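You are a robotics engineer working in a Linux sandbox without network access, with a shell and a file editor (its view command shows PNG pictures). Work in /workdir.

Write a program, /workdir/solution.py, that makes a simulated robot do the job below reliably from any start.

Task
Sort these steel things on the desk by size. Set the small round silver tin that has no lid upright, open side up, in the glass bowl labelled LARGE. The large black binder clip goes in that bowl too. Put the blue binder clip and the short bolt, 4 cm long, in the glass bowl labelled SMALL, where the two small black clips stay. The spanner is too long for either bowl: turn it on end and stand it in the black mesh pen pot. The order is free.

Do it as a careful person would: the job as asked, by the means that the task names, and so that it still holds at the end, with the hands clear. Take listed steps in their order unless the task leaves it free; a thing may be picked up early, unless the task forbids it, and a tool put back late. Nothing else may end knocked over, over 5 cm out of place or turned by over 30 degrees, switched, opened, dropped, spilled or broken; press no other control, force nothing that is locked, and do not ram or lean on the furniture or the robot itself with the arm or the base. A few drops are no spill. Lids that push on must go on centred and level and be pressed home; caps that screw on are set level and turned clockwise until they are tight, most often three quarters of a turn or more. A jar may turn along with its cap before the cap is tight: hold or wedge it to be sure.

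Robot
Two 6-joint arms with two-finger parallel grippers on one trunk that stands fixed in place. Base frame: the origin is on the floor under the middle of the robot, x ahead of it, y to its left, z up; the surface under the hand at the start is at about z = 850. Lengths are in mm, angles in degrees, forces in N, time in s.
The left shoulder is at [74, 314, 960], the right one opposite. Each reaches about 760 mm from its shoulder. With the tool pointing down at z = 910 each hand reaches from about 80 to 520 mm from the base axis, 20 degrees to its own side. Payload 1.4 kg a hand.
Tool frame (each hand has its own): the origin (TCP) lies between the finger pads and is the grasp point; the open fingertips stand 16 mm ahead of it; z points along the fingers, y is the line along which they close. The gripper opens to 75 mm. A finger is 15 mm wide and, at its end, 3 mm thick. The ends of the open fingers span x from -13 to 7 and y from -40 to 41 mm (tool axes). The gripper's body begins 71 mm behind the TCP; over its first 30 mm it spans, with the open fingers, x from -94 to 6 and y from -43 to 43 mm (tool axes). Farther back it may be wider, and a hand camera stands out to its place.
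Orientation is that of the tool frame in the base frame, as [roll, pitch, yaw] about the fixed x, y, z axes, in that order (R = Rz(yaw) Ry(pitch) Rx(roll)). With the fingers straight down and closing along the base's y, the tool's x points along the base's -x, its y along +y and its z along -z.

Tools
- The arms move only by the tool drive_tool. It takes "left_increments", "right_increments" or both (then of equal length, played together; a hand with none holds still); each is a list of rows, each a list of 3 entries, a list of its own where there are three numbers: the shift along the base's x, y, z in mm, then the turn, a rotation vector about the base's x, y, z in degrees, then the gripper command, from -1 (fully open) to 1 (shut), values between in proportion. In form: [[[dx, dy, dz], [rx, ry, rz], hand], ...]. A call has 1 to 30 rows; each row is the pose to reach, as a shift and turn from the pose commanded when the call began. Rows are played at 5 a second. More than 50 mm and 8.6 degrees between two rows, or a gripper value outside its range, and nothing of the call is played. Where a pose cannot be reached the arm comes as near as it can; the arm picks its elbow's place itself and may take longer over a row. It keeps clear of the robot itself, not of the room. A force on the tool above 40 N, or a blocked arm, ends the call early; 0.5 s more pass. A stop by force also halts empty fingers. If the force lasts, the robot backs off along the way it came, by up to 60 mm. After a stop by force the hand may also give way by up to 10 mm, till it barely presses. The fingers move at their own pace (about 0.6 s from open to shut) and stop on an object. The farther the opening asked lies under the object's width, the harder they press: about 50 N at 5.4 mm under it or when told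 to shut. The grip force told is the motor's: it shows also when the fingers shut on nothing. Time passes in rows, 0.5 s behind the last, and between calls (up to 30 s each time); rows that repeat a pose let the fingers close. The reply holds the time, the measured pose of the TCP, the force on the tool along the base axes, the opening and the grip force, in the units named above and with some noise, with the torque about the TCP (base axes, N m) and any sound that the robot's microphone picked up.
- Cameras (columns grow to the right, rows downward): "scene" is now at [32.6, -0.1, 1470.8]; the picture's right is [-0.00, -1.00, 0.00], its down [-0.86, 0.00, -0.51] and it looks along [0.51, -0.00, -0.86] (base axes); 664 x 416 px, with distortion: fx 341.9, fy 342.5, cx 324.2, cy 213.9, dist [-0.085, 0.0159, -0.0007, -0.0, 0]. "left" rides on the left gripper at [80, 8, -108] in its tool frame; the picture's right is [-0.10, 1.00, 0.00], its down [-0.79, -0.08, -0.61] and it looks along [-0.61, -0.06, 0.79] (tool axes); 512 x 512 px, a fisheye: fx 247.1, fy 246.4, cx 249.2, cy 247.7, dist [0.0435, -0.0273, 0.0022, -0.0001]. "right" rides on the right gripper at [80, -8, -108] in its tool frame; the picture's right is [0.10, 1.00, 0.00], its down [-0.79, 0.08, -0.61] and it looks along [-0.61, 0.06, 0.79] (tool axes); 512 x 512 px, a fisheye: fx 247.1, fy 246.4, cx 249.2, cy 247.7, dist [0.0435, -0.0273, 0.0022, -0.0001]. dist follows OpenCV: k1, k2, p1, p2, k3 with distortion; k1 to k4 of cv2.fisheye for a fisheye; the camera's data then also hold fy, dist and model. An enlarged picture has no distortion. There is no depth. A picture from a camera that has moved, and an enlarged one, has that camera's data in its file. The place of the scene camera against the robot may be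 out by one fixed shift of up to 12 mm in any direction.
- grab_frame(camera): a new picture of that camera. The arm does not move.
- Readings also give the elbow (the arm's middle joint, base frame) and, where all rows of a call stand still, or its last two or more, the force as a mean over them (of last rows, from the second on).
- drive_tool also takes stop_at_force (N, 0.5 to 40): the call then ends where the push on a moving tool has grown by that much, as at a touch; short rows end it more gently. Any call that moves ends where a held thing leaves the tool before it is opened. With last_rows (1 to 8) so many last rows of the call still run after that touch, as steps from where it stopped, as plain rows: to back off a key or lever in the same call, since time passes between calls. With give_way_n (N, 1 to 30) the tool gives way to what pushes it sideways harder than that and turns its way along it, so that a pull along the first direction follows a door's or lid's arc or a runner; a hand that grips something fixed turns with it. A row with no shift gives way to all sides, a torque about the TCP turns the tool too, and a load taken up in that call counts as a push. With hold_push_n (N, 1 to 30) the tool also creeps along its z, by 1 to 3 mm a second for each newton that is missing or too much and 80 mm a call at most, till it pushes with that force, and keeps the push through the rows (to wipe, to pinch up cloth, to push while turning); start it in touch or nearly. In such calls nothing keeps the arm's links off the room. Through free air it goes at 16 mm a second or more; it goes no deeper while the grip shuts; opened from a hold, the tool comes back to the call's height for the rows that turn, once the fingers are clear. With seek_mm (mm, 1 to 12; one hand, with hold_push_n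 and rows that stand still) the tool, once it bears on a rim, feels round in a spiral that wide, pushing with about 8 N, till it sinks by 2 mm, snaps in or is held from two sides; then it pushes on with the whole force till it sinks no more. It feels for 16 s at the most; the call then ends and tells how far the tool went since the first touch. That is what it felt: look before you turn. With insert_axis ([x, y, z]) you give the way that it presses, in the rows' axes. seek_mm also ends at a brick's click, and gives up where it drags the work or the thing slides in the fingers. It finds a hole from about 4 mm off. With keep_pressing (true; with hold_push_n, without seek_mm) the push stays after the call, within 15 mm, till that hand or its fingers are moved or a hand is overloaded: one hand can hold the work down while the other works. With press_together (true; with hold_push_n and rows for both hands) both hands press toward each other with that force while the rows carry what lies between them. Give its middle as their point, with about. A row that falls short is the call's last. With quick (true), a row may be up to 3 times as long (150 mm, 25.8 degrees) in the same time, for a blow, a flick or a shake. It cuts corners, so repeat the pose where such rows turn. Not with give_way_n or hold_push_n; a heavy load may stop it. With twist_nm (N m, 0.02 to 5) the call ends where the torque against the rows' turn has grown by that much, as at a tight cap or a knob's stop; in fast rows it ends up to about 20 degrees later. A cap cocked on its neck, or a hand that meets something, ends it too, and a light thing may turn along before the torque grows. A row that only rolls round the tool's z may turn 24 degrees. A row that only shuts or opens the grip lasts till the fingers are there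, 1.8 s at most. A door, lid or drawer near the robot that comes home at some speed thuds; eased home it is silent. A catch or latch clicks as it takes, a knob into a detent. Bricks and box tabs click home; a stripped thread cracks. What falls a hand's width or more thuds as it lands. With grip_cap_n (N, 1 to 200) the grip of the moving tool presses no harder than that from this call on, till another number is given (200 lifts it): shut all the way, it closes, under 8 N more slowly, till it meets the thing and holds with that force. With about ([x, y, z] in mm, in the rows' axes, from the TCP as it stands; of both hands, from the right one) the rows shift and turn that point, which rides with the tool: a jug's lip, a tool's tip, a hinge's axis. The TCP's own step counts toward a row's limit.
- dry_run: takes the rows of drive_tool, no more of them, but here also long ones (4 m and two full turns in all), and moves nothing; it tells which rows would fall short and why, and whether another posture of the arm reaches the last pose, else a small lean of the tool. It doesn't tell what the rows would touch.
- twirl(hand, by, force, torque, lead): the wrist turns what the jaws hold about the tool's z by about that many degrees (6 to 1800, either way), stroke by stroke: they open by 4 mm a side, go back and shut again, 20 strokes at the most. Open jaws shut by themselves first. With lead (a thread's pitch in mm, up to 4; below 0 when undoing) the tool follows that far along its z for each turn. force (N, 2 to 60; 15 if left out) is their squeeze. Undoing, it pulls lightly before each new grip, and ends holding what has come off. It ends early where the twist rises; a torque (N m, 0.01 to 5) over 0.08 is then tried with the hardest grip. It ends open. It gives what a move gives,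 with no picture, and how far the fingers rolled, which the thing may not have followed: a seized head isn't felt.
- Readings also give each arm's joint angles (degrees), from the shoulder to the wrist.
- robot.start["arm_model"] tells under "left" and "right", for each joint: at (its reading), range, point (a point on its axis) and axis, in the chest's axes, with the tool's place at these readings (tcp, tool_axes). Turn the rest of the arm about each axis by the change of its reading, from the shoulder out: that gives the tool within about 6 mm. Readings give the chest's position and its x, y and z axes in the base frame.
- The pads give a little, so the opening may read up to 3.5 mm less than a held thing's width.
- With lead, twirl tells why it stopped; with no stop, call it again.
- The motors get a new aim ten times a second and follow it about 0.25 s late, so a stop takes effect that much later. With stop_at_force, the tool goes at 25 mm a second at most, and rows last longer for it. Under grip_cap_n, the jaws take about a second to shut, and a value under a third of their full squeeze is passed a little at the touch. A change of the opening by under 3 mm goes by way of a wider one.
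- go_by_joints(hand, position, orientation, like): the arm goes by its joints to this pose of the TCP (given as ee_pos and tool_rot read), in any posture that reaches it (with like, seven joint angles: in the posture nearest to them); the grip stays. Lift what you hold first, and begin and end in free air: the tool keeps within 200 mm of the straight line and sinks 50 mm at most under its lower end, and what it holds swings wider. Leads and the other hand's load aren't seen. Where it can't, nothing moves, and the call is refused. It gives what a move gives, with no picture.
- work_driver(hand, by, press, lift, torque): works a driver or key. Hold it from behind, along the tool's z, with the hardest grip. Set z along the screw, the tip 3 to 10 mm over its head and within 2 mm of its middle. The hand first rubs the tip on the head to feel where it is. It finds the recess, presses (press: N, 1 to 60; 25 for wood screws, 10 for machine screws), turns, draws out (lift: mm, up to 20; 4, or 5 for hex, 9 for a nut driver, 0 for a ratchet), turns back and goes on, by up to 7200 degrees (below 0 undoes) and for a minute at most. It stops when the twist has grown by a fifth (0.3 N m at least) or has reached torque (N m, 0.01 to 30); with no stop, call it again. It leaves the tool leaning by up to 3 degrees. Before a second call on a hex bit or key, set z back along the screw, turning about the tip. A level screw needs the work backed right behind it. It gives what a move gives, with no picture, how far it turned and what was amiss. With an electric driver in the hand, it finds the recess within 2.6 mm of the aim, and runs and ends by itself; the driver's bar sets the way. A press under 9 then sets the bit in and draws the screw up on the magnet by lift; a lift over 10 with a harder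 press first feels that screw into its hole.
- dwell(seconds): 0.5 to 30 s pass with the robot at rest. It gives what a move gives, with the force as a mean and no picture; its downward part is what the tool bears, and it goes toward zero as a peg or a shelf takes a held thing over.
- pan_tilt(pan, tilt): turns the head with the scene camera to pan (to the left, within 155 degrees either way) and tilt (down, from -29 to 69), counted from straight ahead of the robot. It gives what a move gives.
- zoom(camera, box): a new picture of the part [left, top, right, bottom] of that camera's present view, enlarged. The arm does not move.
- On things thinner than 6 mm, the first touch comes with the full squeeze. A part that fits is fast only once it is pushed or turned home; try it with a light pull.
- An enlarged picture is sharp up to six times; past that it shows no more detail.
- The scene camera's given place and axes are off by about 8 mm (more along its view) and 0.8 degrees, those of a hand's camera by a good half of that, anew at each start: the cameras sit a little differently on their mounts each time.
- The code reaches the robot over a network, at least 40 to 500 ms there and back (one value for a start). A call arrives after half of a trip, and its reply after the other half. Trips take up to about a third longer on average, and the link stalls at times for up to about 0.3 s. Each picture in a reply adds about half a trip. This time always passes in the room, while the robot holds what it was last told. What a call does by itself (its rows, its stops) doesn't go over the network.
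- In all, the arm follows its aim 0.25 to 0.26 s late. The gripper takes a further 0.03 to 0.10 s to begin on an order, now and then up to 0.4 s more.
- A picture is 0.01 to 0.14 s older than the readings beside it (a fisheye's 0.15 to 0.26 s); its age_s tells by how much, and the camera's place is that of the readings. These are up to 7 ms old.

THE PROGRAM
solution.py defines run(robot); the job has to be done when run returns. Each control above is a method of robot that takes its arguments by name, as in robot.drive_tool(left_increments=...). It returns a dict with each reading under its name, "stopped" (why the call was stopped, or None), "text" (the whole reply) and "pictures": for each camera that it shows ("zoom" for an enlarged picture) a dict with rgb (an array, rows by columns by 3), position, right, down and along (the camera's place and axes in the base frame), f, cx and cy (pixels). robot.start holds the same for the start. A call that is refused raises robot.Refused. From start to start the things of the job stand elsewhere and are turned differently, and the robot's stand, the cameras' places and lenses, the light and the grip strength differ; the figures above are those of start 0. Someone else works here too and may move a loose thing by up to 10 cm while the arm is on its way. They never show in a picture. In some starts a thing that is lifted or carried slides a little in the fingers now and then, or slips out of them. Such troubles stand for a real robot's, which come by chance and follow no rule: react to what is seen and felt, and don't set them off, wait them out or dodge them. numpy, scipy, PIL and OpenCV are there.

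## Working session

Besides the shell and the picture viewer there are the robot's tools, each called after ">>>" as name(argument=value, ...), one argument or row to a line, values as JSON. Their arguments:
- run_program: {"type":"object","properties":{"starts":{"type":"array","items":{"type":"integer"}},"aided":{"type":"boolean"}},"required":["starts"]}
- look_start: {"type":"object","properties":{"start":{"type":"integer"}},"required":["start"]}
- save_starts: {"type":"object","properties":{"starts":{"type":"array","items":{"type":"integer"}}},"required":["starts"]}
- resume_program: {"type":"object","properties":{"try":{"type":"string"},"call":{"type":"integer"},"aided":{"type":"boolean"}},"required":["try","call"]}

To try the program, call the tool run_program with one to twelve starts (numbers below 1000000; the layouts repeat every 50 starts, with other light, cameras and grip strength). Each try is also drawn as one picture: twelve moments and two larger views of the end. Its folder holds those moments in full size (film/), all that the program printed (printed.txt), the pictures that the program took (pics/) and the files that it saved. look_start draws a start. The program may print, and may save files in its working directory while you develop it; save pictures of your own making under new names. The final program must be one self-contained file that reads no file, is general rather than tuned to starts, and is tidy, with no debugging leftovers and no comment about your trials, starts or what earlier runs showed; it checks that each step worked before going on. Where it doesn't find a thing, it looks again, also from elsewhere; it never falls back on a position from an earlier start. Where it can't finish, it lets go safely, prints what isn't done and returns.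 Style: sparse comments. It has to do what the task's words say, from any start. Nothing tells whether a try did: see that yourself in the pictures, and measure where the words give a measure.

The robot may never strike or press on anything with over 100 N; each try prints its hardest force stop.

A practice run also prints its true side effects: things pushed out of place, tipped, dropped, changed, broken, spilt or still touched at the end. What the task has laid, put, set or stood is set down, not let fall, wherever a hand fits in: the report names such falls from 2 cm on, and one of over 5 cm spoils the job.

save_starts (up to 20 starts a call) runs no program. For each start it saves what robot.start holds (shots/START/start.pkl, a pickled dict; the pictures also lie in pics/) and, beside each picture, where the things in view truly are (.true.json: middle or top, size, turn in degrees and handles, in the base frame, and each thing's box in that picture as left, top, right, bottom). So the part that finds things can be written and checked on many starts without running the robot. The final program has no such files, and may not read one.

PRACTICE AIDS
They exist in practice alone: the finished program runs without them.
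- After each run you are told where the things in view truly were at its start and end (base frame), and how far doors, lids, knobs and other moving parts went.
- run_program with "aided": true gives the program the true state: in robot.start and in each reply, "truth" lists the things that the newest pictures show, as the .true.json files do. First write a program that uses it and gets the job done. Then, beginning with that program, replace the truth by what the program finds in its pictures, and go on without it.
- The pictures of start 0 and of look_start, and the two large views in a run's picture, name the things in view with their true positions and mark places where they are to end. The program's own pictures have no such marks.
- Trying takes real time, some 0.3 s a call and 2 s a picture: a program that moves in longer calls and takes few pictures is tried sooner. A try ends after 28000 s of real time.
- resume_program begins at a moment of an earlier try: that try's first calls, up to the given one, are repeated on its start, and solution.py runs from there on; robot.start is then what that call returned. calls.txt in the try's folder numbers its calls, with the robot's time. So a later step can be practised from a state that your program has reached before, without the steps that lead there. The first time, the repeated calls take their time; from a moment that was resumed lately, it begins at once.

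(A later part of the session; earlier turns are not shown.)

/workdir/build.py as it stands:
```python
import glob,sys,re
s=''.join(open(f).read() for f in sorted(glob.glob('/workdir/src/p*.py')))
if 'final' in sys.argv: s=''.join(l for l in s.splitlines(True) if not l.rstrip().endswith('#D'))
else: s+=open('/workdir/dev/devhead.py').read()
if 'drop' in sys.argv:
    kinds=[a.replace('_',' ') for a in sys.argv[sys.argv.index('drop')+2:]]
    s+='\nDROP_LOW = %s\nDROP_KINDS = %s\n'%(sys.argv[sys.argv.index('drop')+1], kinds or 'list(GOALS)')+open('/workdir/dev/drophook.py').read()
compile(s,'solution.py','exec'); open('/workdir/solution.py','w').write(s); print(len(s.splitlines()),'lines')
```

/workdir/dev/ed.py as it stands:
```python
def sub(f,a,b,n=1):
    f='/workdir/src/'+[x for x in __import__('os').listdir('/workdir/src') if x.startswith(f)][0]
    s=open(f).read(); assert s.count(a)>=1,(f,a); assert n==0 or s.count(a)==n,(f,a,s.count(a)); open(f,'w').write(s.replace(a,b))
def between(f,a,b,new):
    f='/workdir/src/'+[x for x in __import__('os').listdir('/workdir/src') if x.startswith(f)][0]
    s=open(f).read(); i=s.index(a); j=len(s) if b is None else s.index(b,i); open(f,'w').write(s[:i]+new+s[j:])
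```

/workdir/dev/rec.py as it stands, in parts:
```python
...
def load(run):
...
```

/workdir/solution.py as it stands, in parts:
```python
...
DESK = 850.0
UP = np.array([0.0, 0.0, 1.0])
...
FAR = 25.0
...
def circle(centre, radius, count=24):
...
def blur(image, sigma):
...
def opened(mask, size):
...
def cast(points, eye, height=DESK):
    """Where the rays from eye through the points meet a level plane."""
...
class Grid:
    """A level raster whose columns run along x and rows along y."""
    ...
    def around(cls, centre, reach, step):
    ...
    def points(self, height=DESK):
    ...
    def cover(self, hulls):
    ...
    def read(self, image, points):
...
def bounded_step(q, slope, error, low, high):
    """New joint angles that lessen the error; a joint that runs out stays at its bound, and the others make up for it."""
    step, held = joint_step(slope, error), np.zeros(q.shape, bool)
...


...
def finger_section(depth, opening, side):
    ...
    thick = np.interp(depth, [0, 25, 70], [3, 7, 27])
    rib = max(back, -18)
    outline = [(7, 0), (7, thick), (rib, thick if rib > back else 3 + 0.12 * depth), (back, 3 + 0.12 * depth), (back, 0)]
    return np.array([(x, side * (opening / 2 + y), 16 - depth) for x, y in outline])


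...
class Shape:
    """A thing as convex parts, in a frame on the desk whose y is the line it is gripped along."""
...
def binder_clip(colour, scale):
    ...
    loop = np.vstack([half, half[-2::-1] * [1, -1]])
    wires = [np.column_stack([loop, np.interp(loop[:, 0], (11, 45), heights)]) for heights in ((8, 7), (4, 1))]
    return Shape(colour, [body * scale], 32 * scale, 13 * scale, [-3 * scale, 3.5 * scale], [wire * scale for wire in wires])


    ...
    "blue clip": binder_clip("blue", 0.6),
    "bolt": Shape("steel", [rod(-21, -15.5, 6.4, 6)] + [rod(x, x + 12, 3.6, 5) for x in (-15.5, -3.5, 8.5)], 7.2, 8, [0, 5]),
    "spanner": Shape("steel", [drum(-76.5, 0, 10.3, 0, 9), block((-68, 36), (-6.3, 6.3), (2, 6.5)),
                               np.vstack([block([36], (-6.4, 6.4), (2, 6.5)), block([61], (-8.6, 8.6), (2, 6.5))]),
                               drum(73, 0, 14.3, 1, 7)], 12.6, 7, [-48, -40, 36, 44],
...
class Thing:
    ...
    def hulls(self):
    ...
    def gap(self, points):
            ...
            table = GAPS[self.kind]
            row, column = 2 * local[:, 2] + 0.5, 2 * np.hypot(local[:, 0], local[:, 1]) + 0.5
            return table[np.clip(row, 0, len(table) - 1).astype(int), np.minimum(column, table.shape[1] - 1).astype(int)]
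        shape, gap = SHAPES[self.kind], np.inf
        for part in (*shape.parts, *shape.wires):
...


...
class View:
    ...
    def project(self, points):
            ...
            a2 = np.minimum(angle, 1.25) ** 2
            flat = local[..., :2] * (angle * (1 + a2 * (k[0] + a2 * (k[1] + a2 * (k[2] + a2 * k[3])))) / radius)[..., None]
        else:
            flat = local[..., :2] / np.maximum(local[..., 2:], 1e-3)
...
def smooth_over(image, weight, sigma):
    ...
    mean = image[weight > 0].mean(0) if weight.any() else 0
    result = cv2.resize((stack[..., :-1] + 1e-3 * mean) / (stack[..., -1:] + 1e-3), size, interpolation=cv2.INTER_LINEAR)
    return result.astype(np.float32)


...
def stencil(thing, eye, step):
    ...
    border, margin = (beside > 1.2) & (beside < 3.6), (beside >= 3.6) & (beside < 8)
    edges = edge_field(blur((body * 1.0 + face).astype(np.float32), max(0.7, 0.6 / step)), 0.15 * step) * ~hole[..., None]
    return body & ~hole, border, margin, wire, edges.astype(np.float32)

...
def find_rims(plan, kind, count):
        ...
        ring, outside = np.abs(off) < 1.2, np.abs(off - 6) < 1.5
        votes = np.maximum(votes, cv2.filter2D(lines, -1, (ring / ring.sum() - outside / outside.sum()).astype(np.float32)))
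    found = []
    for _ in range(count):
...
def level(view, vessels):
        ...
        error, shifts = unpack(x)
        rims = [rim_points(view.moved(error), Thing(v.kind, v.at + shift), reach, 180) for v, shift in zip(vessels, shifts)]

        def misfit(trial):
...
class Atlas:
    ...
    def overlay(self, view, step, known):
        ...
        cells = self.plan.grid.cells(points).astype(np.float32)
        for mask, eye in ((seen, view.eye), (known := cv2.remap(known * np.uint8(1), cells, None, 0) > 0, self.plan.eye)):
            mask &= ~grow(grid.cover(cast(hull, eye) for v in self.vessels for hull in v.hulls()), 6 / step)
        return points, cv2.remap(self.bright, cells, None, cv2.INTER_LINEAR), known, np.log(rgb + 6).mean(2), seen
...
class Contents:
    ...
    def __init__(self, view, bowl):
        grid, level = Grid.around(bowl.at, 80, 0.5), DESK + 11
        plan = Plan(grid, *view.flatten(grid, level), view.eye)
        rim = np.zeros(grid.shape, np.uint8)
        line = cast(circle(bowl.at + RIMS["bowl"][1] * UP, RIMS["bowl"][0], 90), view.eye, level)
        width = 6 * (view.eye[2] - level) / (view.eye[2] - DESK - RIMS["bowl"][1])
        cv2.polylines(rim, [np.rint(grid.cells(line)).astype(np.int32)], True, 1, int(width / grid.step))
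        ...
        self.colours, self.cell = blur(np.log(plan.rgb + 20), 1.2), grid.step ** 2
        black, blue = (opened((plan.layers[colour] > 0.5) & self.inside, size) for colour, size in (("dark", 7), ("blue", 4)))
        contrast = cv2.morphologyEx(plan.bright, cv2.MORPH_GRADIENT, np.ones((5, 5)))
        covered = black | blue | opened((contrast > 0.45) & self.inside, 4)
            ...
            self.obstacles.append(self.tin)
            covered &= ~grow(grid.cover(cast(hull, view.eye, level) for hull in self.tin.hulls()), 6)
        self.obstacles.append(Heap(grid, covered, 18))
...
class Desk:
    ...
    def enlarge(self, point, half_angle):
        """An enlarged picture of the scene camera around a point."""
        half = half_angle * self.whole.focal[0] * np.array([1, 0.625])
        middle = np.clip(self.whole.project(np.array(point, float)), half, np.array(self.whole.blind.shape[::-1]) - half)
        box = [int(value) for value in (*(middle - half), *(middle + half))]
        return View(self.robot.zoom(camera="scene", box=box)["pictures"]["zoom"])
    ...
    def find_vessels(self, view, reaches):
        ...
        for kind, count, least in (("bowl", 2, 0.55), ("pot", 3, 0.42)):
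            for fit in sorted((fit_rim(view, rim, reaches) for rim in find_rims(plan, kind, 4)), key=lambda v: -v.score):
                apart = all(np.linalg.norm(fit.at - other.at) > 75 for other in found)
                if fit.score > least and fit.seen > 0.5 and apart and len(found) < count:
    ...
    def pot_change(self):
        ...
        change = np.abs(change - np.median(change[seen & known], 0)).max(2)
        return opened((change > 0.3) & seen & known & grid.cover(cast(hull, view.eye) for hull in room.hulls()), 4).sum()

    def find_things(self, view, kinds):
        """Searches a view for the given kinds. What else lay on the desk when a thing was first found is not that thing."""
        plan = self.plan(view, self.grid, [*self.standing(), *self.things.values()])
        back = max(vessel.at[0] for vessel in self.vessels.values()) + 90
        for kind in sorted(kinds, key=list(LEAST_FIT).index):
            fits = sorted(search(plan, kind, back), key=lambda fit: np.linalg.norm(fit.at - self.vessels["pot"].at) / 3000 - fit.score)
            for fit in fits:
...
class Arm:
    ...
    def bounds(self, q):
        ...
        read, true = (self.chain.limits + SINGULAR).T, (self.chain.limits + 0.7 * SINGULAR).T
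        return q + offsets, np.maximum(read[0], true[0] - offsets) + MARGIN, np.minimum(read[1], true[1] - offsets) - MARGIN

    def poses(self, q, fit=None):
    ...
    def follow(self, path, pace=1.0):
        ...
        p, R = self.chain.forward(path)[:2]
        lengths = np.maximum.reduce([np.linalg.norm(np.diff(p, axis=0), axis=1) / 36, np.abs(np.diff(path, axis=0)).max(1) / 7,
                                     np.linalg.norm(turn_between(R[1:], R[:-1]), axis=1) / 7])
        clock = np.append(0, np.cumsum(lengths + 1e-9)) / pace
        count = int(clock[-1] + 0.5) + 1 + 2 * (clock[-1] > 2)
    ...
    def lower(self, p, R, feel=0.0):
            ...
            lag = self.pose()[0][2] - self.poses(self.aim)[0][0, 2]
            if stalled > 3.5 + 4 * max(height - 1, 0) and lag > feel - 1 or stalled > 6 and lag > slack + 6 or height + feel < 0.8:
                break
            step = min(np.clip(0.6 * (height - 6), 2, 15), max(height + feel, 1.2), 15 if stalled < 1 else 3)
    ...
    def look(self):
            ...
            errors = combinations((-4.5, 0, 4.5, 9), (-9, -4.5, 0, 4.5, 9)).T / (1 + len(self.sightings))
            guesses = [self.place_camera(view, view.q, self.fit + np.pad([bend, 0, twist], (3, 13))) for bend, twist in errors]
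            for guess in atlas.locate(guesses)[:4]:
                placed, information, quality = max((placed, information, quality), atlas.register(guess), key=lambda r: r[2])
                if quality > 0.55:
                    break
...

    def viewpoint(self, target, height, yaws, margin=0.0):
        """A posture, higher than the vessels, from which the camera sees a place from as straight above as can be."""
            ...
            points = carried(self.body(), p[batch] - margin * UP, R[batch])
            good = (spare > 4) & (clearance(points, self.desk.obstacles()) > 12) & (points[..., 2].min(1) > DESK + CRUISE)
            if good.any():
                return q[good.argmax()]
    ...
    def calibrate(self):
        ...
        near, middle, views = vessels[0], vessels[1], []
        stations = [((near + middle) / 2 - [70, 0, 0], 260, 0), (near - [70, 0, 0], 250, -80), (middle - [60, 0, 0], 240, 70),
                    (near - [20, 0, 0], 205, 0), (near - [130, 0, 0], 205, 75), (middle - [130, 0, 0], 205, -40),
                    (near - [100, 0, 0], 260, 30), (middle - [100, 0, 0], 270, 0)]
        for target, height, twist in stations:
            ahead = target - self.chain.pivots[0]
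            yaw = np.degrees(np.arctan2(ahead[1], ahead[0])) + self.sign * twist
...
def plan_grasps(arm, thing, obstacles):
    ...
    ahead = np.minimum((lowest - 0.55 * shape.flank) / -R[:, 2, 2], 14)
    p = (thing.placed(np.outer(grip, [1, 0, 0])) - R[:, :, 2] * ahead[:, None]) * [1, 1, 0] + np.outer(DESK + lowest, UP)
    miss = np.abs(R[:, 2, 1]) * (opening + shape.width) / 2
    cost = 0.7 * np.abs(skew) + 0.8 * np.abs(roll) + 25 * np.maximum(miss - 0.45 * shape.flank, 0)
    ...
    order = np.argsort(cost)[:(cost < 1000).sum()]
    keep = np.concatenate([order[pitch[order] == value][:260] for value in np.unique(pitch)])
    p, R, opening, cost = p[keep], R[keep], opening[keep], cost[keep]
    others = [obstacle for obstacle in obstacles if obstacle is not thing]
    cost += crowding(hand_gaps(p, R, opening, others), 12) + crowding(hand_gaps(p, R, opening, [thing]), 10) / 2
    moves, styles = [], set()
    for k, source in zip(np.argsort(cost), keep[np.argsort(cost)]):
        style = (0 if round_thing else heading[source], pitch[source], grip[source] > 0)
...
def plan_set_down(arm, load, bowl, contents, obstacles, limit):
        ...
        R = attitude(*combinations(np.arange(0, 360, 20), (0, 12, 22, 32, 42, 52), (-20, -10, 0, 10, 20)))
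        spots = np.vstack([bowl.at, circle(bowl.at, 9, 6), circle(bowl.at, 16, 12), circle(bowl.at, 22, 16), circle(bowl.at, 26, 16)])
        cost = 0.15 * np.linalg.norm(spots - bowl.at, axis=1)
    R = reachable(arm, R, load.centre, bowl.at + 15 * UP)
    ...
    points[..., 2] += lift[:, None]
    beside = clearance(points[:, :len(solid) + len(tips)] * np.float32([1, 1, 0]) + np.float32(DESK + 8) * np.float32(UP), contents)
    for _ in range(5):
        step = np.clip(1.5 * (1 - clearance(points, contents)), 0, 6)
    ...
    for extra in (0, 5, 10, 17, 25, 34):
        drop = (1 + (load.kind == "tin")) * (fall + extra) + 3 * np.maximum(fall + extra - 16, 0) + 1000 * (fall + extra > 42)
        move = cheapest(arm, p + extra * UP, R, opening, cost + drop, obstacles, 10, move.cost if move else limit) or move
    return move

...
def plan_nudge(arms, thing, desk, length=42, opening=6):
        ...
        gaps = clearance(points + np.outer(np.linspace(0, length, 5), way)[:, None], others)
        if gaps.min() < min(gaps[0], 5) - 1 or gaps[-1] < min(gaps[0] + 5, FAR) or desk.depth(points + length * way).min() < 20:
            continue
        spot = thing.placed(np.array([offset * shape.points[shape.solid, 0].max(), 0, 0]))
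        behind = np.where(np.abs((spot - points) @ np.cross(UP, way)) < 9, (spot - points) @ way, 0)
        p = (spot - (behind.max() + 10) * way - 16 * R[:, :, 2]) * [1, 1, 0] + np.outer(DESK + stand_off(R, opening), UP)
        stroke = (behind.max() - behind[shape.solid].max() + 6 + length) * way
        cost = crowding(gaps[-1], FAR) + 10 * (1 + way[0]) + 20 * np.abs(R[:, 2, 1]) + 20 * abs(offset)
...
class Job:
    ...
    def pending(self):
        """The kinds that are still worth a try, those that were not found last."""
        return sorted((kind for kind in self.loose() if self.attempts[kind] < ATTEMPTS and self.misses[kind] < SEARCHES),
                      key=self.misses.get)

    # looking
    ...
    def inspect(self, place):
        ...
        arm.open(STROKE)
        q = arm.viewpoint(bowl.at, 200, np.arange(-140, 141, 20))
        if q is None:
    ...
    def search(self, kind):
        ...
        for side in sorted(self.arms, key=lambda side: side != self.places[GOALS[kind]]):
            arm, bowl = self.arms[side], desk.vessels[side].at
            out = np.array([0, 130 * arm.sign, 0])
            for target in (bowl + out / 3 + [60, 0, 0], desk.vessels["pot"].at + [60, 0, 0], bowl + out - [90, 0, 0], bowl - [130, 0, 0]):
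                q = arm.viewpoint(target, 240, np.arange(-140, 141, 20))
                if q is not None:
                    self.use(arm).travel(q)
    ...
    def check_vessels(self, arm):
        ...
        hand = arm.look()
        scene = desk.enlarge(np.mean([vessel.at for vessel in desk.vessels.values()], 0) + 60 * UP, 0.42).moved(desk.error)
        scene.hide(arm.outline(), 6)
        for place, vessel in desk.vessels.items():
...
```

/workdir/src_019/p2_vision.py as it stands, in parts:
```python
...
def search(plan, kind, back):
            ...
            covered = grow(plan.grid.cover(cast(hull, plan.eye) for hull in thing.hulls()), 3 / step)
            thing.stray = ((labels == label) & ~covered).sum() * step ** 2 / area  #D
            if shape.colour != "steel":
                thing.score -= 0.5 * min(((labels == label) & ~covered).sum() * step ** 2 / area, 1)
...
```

```bash
cd /workdir; cat dev/replay.py; python3 - <<'E'
import sys; sys.path.insert(0,'dev')
from ed import *
sub('p1','"""New joint angles that lessen the error; a joint that runs out stays at its bound, and the others make up for it."""','"""Joint angles that lessen the error; one that runs out stays at its bound, and the others make up for it."""')
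sub('p1','''    rib = max(back, -18)
    outline = [(7, 0), (7, thick), (rib, thick if rib > back else 3 + 0.12 * depth), (back, 3 + 0.12 * depth), (back, 0)]
''','''    rib, thin = max(back, -18), 3 + 0.12 * depth
    outline = [(7, 0), (7, thick), (rib, thick if rib > back else thin), (back, thin), (back, 0)]
''')
sub('p1','''    wires = [np.column_stack([loop, np.interp(loop[:, 0], (11, 45), heights)]) for heights in ((8, 7), (4, 1))]
    return Shape(colour, [body * scale], 32 * scale, 13 * scale, [-3 * scale, 3.5 * scale], [wire * scale for wire in wires])
''','''    wires = [np.column_stack([loop, np.interp(loop[:, 0], (11, 45), heights)]) * scale for heights in ((8, 7), (4, 1))]
    return Shape(colour, [body * scale], 32 * scale, 13 * scale, [-3 * scale, 3.5 * scale], wires)
''')
sub('p1','''    "bolt": Shape("steel", [rod(-21, -15.5, 6.4, 6)] + [rod(x, x + 12, 3.6, 5) for x in (-15.5, -3.5, 8.5)], 7.2, 8, [0, 5]),
''','''    "bolt": Shape("steel", [rod(-21, -15.5, 6.4, 6)] + [rod(x, x + 12, 3.6, 5) for x in (-15.5, -3.5, 8.5)],
                  7.2, 8, [0, 5]),
''')
sub('p1','''            row, column = 2 * local[:, 2] + 0.5, 2 * np.hypot(local[:, 0], local[:, 1]) + 0.5
            return table[np.clip(row, 0, len(table) - 1).astype(int), np.minimum(column, table.shape[1] - 1).astype(int)]
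''','''            row = np.clip(2 * local[:, 2] + 0.5, 0, len(table) - 1)
            column = np.minimum(2 * np.hypot(local[:, 0], local[:, 1]) + 0.5, table.shape[1] - 1)
            return table[row.astype(int), column.astype(int)]
''')
sub('p2','''            flat = local[..., :2] * (angle * (1 + a2 * (k[0] + a2 * (k[1] + a2 * (k[2] + a2 * k[3])))) / radius)[..., None]
''','''            bent = angle * (1 + a2 * (k[0] + a2 * (k[1] + a2 * (k[2] + a2 * k[3]))))
            flat = local[..., :2] * (bent / radius)[..., None]
''')
sub('p2','''    result = cv2.resize((stack[..., :-1] + 1e-3 * mean) / (stack[..., -1:] + 1e-3), size, interpolation=cv2.INTER_LINEAR)
    return result.astype(np.float32)
''','''    return cv2.resize((stack[..., :-1] + 1e-3 * mean) / (stack[..., -1:] + 1e-3), size).astype(np.float32)
''')
sub('p2','''    edges = edge_field(blur((body * 1.0 + face).astype(np.float32), max(0.7, 0.6 / step)), 0.15 * step) * ~hole[..., None]
''','''    edges = edge_field(blur(np.float32(body) + face, max(0.7, 0.6 / step)), 0.15 * step) * ~hole[..., None]
''')
sub('p2','''        votes = np.maximum(votes, cv2.filter2D(lines, -1, (ring / ring.sum() - outside / outside.sum()).astype(np.float32)))
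''','''        votes = np.maximum(votes, cv2.filter2D(lines, -1, np.float32(ring / ring.sum() - outside / outside.sum())))
''')
sub('p2','''        rims = [rim_points(view.moved(error), Thing(v.kind, v.at + shift), reach, 180) for v, shift in zip(vessels, shifts)]
''','''        rims = [rim_points(view.moved(error), Thing(vessel.kind, vessel.at + shift), reach, 180)
                for vessel, shift in zip(vessels, shifts)]
''')
sub('p2','''        for mask, eye in ((seen, view.eye), (known := cv2.remap(known * np.uint8(1), cells, None, 0) > 0, self.plan.eye)):
''','''        known = cv2.remap(np.uint8(known), cells, None, cv2.INTER_NEAREST) > 0
        for mask, eye in ((seen, view.eye), (known, self.plan.eye)):
''')
sub('p2','''            thing.stray = ((labels == label) & ~covered).sum() * step ** 2 / area  #D
''','''            thing.stray = ((labels == label) & ~covered).sum() * step ** 2 / area  #D
''')
sub('p3','''        black, blue = (opened((plan.layers[colour] > 0.5) & self.inside, size) for colour, size in (("dark", 7), ("blue", 4)))
''','''        black = opened((plan.layers["dark"] > 0.5) & self.inside, 7)
        blue = opened((plan.layers["blue"] > 0.5) & self.inside, 4)
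''')
sub('p3','''        half = half_angle * self.whole.focal[0] * np.array([1, 0.625])
        middle = np.clip(self.whole.project(np.array(point, float)), half, np.array(self.whole.blind.shape[::-1]) - half)
''','''        half, size = half_angle * self.whole.focal[0] * np.array([1, 0.625]), self.whole.blind.shape[::-1]
        middle = np.clip(self.whole.project(np.array(point, float)), half, size - half)
''')
sub('p3','''            for fit in sorted((fit_rim(view, rim, reaches) for rim in find_rims(plan, kind, 4)), key=lambda v: -v.score):
''','''            fits = [fit_rim(view, rim, reaches) for rim in find_rims(plan, kind, 4)]
            for fit in sorted(fits, key=lambda fit: -fit.score):
''')
sub('p3','''        return opened((change > 0.3) & seen & known & grid.cover(cast(hull, view.eye) for hull in room.hulls()), 4).sum()
''','''        within = grid.cover(cast(hull, view.eye) for hull in room.hulls())
        return opened((change > 0.3) & seen & known & within, 4).sum()
''')
sub('p3','"""Searches a view for the given kinds. What else lay on the desk when a thing was first found is not that thing."""','"""Searches a view for the given kinds; what else lay about when a thing was first found is not that thing."""')
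sub('p3','''        back = max(vessel.at[0] for vessel in self.vessels.values()) + 90
''','''        back, pot = max(vessel.at[0] for vessel in self.vessels.values()) + 90, self.vessels["pot"]
''')
sub('p3','''key=lambda fit: np.linalg.norm(fit.at - self.vessels["pot"].at) / 3000 - fit.score)''','''key=lambda fit: np.linalg.norm(fit.at - pot.at) / 3000 - fit.score)''')
sub('p3','''        grid, level = Grid.around(bowl.at, 80, 0.5), DESK + 11
        plan = Plan(grid, *view.flatten(grid, level), view.eye)''','''        grid, height = Grid.around(bowl.at, 80, 0.5), DESK + 11
        plan = Plan(grid, *view.flatten(grid, height), view.eye)''')
sub('p3','90), view.eye, level)','90), view.eye, height)')
sub('p3','(view.eye[2] - level)','(view.eye[2] - height)')
sub('p3','cast(hull, view.eye, level)','cast(hull, view.eye, height)')
sub('p4','''        return q + offsets, np.maximum(read[0], true[0] - offsets) + MARGIN, np.minimum(read[1], true[1] - offsets) - MARGIN
''','''        low, high = np.maximum(read[0], true[0] - offsets), np.minimum(read[1], true[1] - offsets)
        return q + offsets, low + MARGIN, high - MARGIN
''')
sub('p4','''        lengths = np.maximum.reduce([np.linalg.norm(np.diff(p, axis=0), axis=1) / 36, np.abs(np.diff(path, axis=0)).max(1) / 7,
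''','''        lengths = np.maximum.reduce([np.linalg.norm(np.diff(p, axis=0), axis=1) / 36,
                                     np.abs(np.diff(path, axis=0)).max(1) / 7,
''')
sub('p4','''            if stalled > 3.5 + 4 * max(height - 1, 0) and lag > feel - 1 or stalled > 6 and lag > slack + 6 or height + feel < 0.8:
''','''            landed = stalled > 3.5 + 4 * max(height - 1, 0) and lag > feel - 1
            blocked = stalled > 6 and lag > slack + 6
            if landed or blocked or height + feel < 0.8:
''')
sub('p4','''            guesses = [self.place_camera(view, view.q, self.fit + np.pad([bend, 0, twist], (3, 13))) for bend, twist in errors]
            for guess in atlas.locate(guesses)[:4]:
                placed, information, quality = max((placed, information, quality), atlas.register(guess), key=lambda r: r[2])
''','''            fits = [self.fit + np.pad([bend, 0, twist], (3, 13)) for bend, twist in errors]
            for guess in atlas.locate([self.place_camera(view, view.q, fit) for fit in fits])[:4]:
                result = atlas.register(guess)
                if result[2] > quality:
                    placed, information, quality = result
''')
sub('p4','''            good = (spare > 4) & (clearance(points, self.desk.obstacles()) > 12) & (points[..., 2].min(1) > DESK + CRUISE)
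''','''            high = points[..., 2].min(1) > DESK + CRUISE
            good = high & (spare > 4) & (clearance(points, self.desk.obstacles()) > 12)
''')
sub('p4','''        stations = [((near + middle) / 2 - [70, 0, 0], 260, 0), (near - [70, 0, 0], 250, -80), (middle - [60, 0, 0], 240, 70),
                    (near - [20, 0, 0], 205, 0), (near - [130, 0, 0], 205, 75), (middle - [130, 0, 0], 205, -40),
                    (near - [100, 0, 0], 260, 30), (middle - [100, 0, 0], 270, 0)]
        for target, height, twist in stations:
''','''        stations = [((near + middle) / 2, 70, 260, 0), (near, 70, 250, -80), (middle, 60, 240, 70), (near, 20, 205, 0),
                    (near, 130, 205, 75), (middle, 130, 205, -40), (near, 100, 260, 30), (middle, 100, 270, 0)]
        for place, before, height, twist in stations:
            target = place - [before, 0, 0]
''')
sub('p5','''    p = (thing.placed(np.outer(grip, [1, 0, 0])) - R[:, :, 2] * ahead[:, None]) * [1, 1, 0] + np.outer(DESK + lowest, UP)
''','''    p = thing.placed(np.outer(grip, [1, 0, 0])) - R[:, :, 2] * ahead[:, None]
    p[:, 2] = DESK + lowest
''')
sub('p5','''        spots = np.vstack([bowl.at, circle(bowl.at, 9, 6), circle(bowl.at, 16, 12), circle(bowl.at, 22, 16), circle(bowl.at, 26, 16)])
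''','''        spots = np.vstack([circle(bowl.at, *ring) for ring in ((0, 1), (9, 6), (16, 12), (22, 16), (26, 16))])
''')
sub('p5','''    beside = clearance(points[:, :len(solid) + len(tips)] * np.float32([1, 1, 0]) + np.float32(DESK + 8) * np.float32(UP), contents)
''','''    footprint = points[:, :len(solid) + len(tips)].copy()
    footprint[..., 2] = DESK + 8
    beside = clearance(footprint, contents)
''')
sub('p5','''        drop = (1 + (load.kind == "tin")) * (fall + extra) + 3 * np.maximum(fall + extra - 16, 0) + 1000 * (fall + extra > 42)
        move = cheapest(arm, p + extra * UP, R, opening, cost + drop, obstacles, 10, move.cost if move else limit) or move
''','''        drop = fall + extra
        total = cost + (2 if load.kind == "tin" else 1) * drop + 3 * np.maximum(drop - 16, 0) + 1000 * (drop > 42)
        move = cheapest(arm, p + extra * UP, R, opening, total, obstacles, 10, move.cost if move else limit) or move
''')
sub('p5','''        if gaps.min() < min(gaps[0], 5) - 1 or gaps[-1] < min(gaps[0] + 5, FAR) or desk.depth(points + length * way).min() < 20:
''','''        frees = gaps.min() >= min(gaps[0], 5) - 1 and gaps[-1] >= min(gaps[0] + 5, FAR)
        if not frees or desk.depth(points + length * way).min() < 20:
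''')
sub('p5','''        p = (spot - (behind.max() + 10) * way - 16 * R[:, :, 2]) * [1, 1, 0] + np.outer(DESK + stand_off(R, opening), UP)
''','''        p = spot - (behind.max() + 10) * way - 16 * R[:, :, 2]
        p[:, 2] = DESK + stand_off(R, opening)
''')
sub('p5','''    keep = np.concatenate([order[pitch[order] == value][:260] for value in np.unique(pitch)])
    p, R, opening, cost = p[keep], R[keep], opening[keep], cost[keep]
''','''    kept = np.concatenate([order[pitch[order] == value][:260] for value in np.unique(pitch)])
    p, R, opening, cost = p[kept], R[kept], opening[kept], cost[kept]
''')
sub('p5','keep[np.argsort(cost)]','kept[np.argsort(cost)]')
sub('p6','''        return sorted((kind for kind in self.loose() if self.attempts[kind] < ATTEMPTS and self.misses[kind] < SEARCHES),
                      key=self.misses.get)
''','''        kinds = [kind for kind in self.loose() if self.attempts[kind] < ATTEMPTS and self.misses[kind] < SEARCHES]
        return sorted(kinds, key=self.misses.get)
''')
sub('p6','''            arm, bowl = self.arms[side], desk.vessels[side].at
            out = np.array([0, 130 * arm.sign, 0])
            for target in (bowl + out / 3 + [60, 0, 0], desk.vessels["pot"].at + [60, 0, 0], bowl + out - [90, 0, 0], bowl - [130, 0, 0]):
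                q = arm.viewpoint(target, 240, np.arange(-140, 141, 20))
''','''            arm = self.arms[side]
            for place, ahead, out in ((side, 60, 45), ("pot", 60, 0), (side, -90, 130), (side, -130, 0)):
                q = arm.viewpoint(desk.vessels[place].at + [ahead, out * arm.sign, 0], 240)
''')
sub('p6','q = arm.viewpoint(bowl.at, 200, np.arange(-140, 141, 20))','q = arm.viewpoint(bowl.at, 200)')
sub('p4','def viewpoint(self, target, height, yaws, margin=0.0):','def viewpoint(self, target, height, yaws=range(-140, 141, 20), margin=0.0):')
sub('p6','''        scene = desk.enlarge(np.mean([vessel.at for vessel in desk.vessels.values()], 0) + 60 * UP, 0.42).moved(desk.error)
''','''        middle = np.mean([vessel.at for vessel in desk.vessels.values()], 0)
        scene = desk.enlarge(middle + 60 * UP, 0.42).moved(desk.error)
''')
E
python3 build.py final;  awk 'length>120' solution.py; python3 build.py; time python3 dev/replay.py 019_start22 | tail -5
```

```text
"""replay RUN: feeds the recorded replies to that run's own program; saves the state at every Job.plan / plan_release"""
import sys,pickle,glob,types,os,cv2,copy,io
from rec import load
run=sys.argv[1]; last=int(sys.argv[2]) if len(sys.argv)>2 else 10**9
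st,rec,kept=load(run); del kept
os.makedirs('/tmp/rp',exist_ok=True); os.makedirs('/workdir/dev/states',exist_ok=True)
src=open(glob.glob('/workdir/runs/%s*'%run)[0]+'/solution.py').read(); os.chdir('/tmp/rp')
m=types.ModuleType('sol'); sys.modules['sol']=m; exec(compile(src,'sol','exec'),m.__dict__)
class End(BaseException): pass
class Fake:
    class Refused(Exception): pass
    start=st; n=0
    def __getattr__(s,name):
        if name.startswith('__'): raise AttributeError(name)
        def call(**k):
            if s.n>=min(last,len(rec)): raise End
            nm,kw,r=rec[s.n]; s.n+=1
            if nm!=name: print('diverged at',s.n,nm,name); raise End
            if isinstance(r,str): raise s.Refused(r)
            r=dict(r); r['pictures']={a:{**p,'rgb':cv2.imdecode(p['rgb'],-1)} for a,p in r['pictures'].items()}
            return r
        return call
fake=Fake(); m.keep=lambda *a:None
_plan=m.Job.plan; seen=set()
def plan(self,thing):
    class P(pickle.Pickler):
        def persistent_id(s,o): return 'x' if isinstance(o,(Fake,m.Atlas)) or (isinstance(o,m.np.ndarray) and o.size>700000) else None
    key=(thing.kind,*(thing.at[:2]/10).round())
    if key not in seen:
        seen.add(key); P(open('/workdir/dev/states/%s_%d_%s.pkl'%(run,fake.n,thing.kind.replace(' ','')),'wb')).dump((self,thing))
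    return _plan(self,thing)
m.Job.plan=plan
if os.environ.get("HOOK"): m.Job.plan=_plan; exec(open(os.environ["HOOK"]).read())
try: m.Job(fake).run()
except End: pass
print('replayed',fake.n)
1836 lines
1909 lines
replayed 362
real	0m55.185s
user	0m58.405s
sys	0m1.175s
```

```bash
cd /workdir; cat > dev/same.py <<'E'
"""same RUN: feeds the recorded replies to the present solution.py; tells the largest difference in the rows"""
import sys,types,os,cv2,numpy as np
from rec import load
st,rec,kept=load(sys.argv[1]); del kept
os.makedirs('/tmp/rp',exist_ok=True); src=open('/workdir/solution.py').read(); os.chdir('/tmp/rp')
m=types.ModuleType('sol'); sys.modules['sol']=m; exec(compile(src,'sol','exec'),m.__dict__)
class End(BaseException): pass
class Fake:
    class Refused(Exception): pass
    start=st; n=0; worst=(0,0)
    def __getattr__(s,name):
        if name.startswith('__'): raise AttributeError(name)
        def call(**k):
            if s.n>=len(rec): raise End
            nm,kw,r=rec[s.n]; s.n+=1
            if nm!=name or kw.keys()!=k.keys(): print('diverged at',s.n,nm,name); raise End
            for a in k:
                if 'incr' in a: s.worst=max(s.worst,(float(np.abs(np.subtract(k[a][-1][0],kw[a][-1][0])).max()),s.n))
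            if isinstance(r,str): raise s.Refused(r)
            r=dict(r); r['pictures']={a:{**p,'rgb':cv2.imdecode(p['rgb'],-1)} for a,p in r['pictures'].items()}
            return r
        return call
fake=Fake(); m.keep=lambda *a:None
try: m.Job(fake).run()
except End: pass
print('replayed',fake.n,'of',len(rec),'worst',fake.worst)
E
python3 build.py final; (python3 dev/same.py 019_start22 | tail -3) & (python3 dev/same.py 019_start103 | tail -4); wait; python3 build.py
```

```text
1836 lines
diverged at 335 zoom drive_tool
replayed 335 of 362 worst (0.0, 332)
Looking again: the bolt is not where it was.
Looking again: the rim of a bowl is not where it was.
diverged at 389 zoom drive_tool
replayed 389 of 414 worst (0.0, 386)
1909 lines
```

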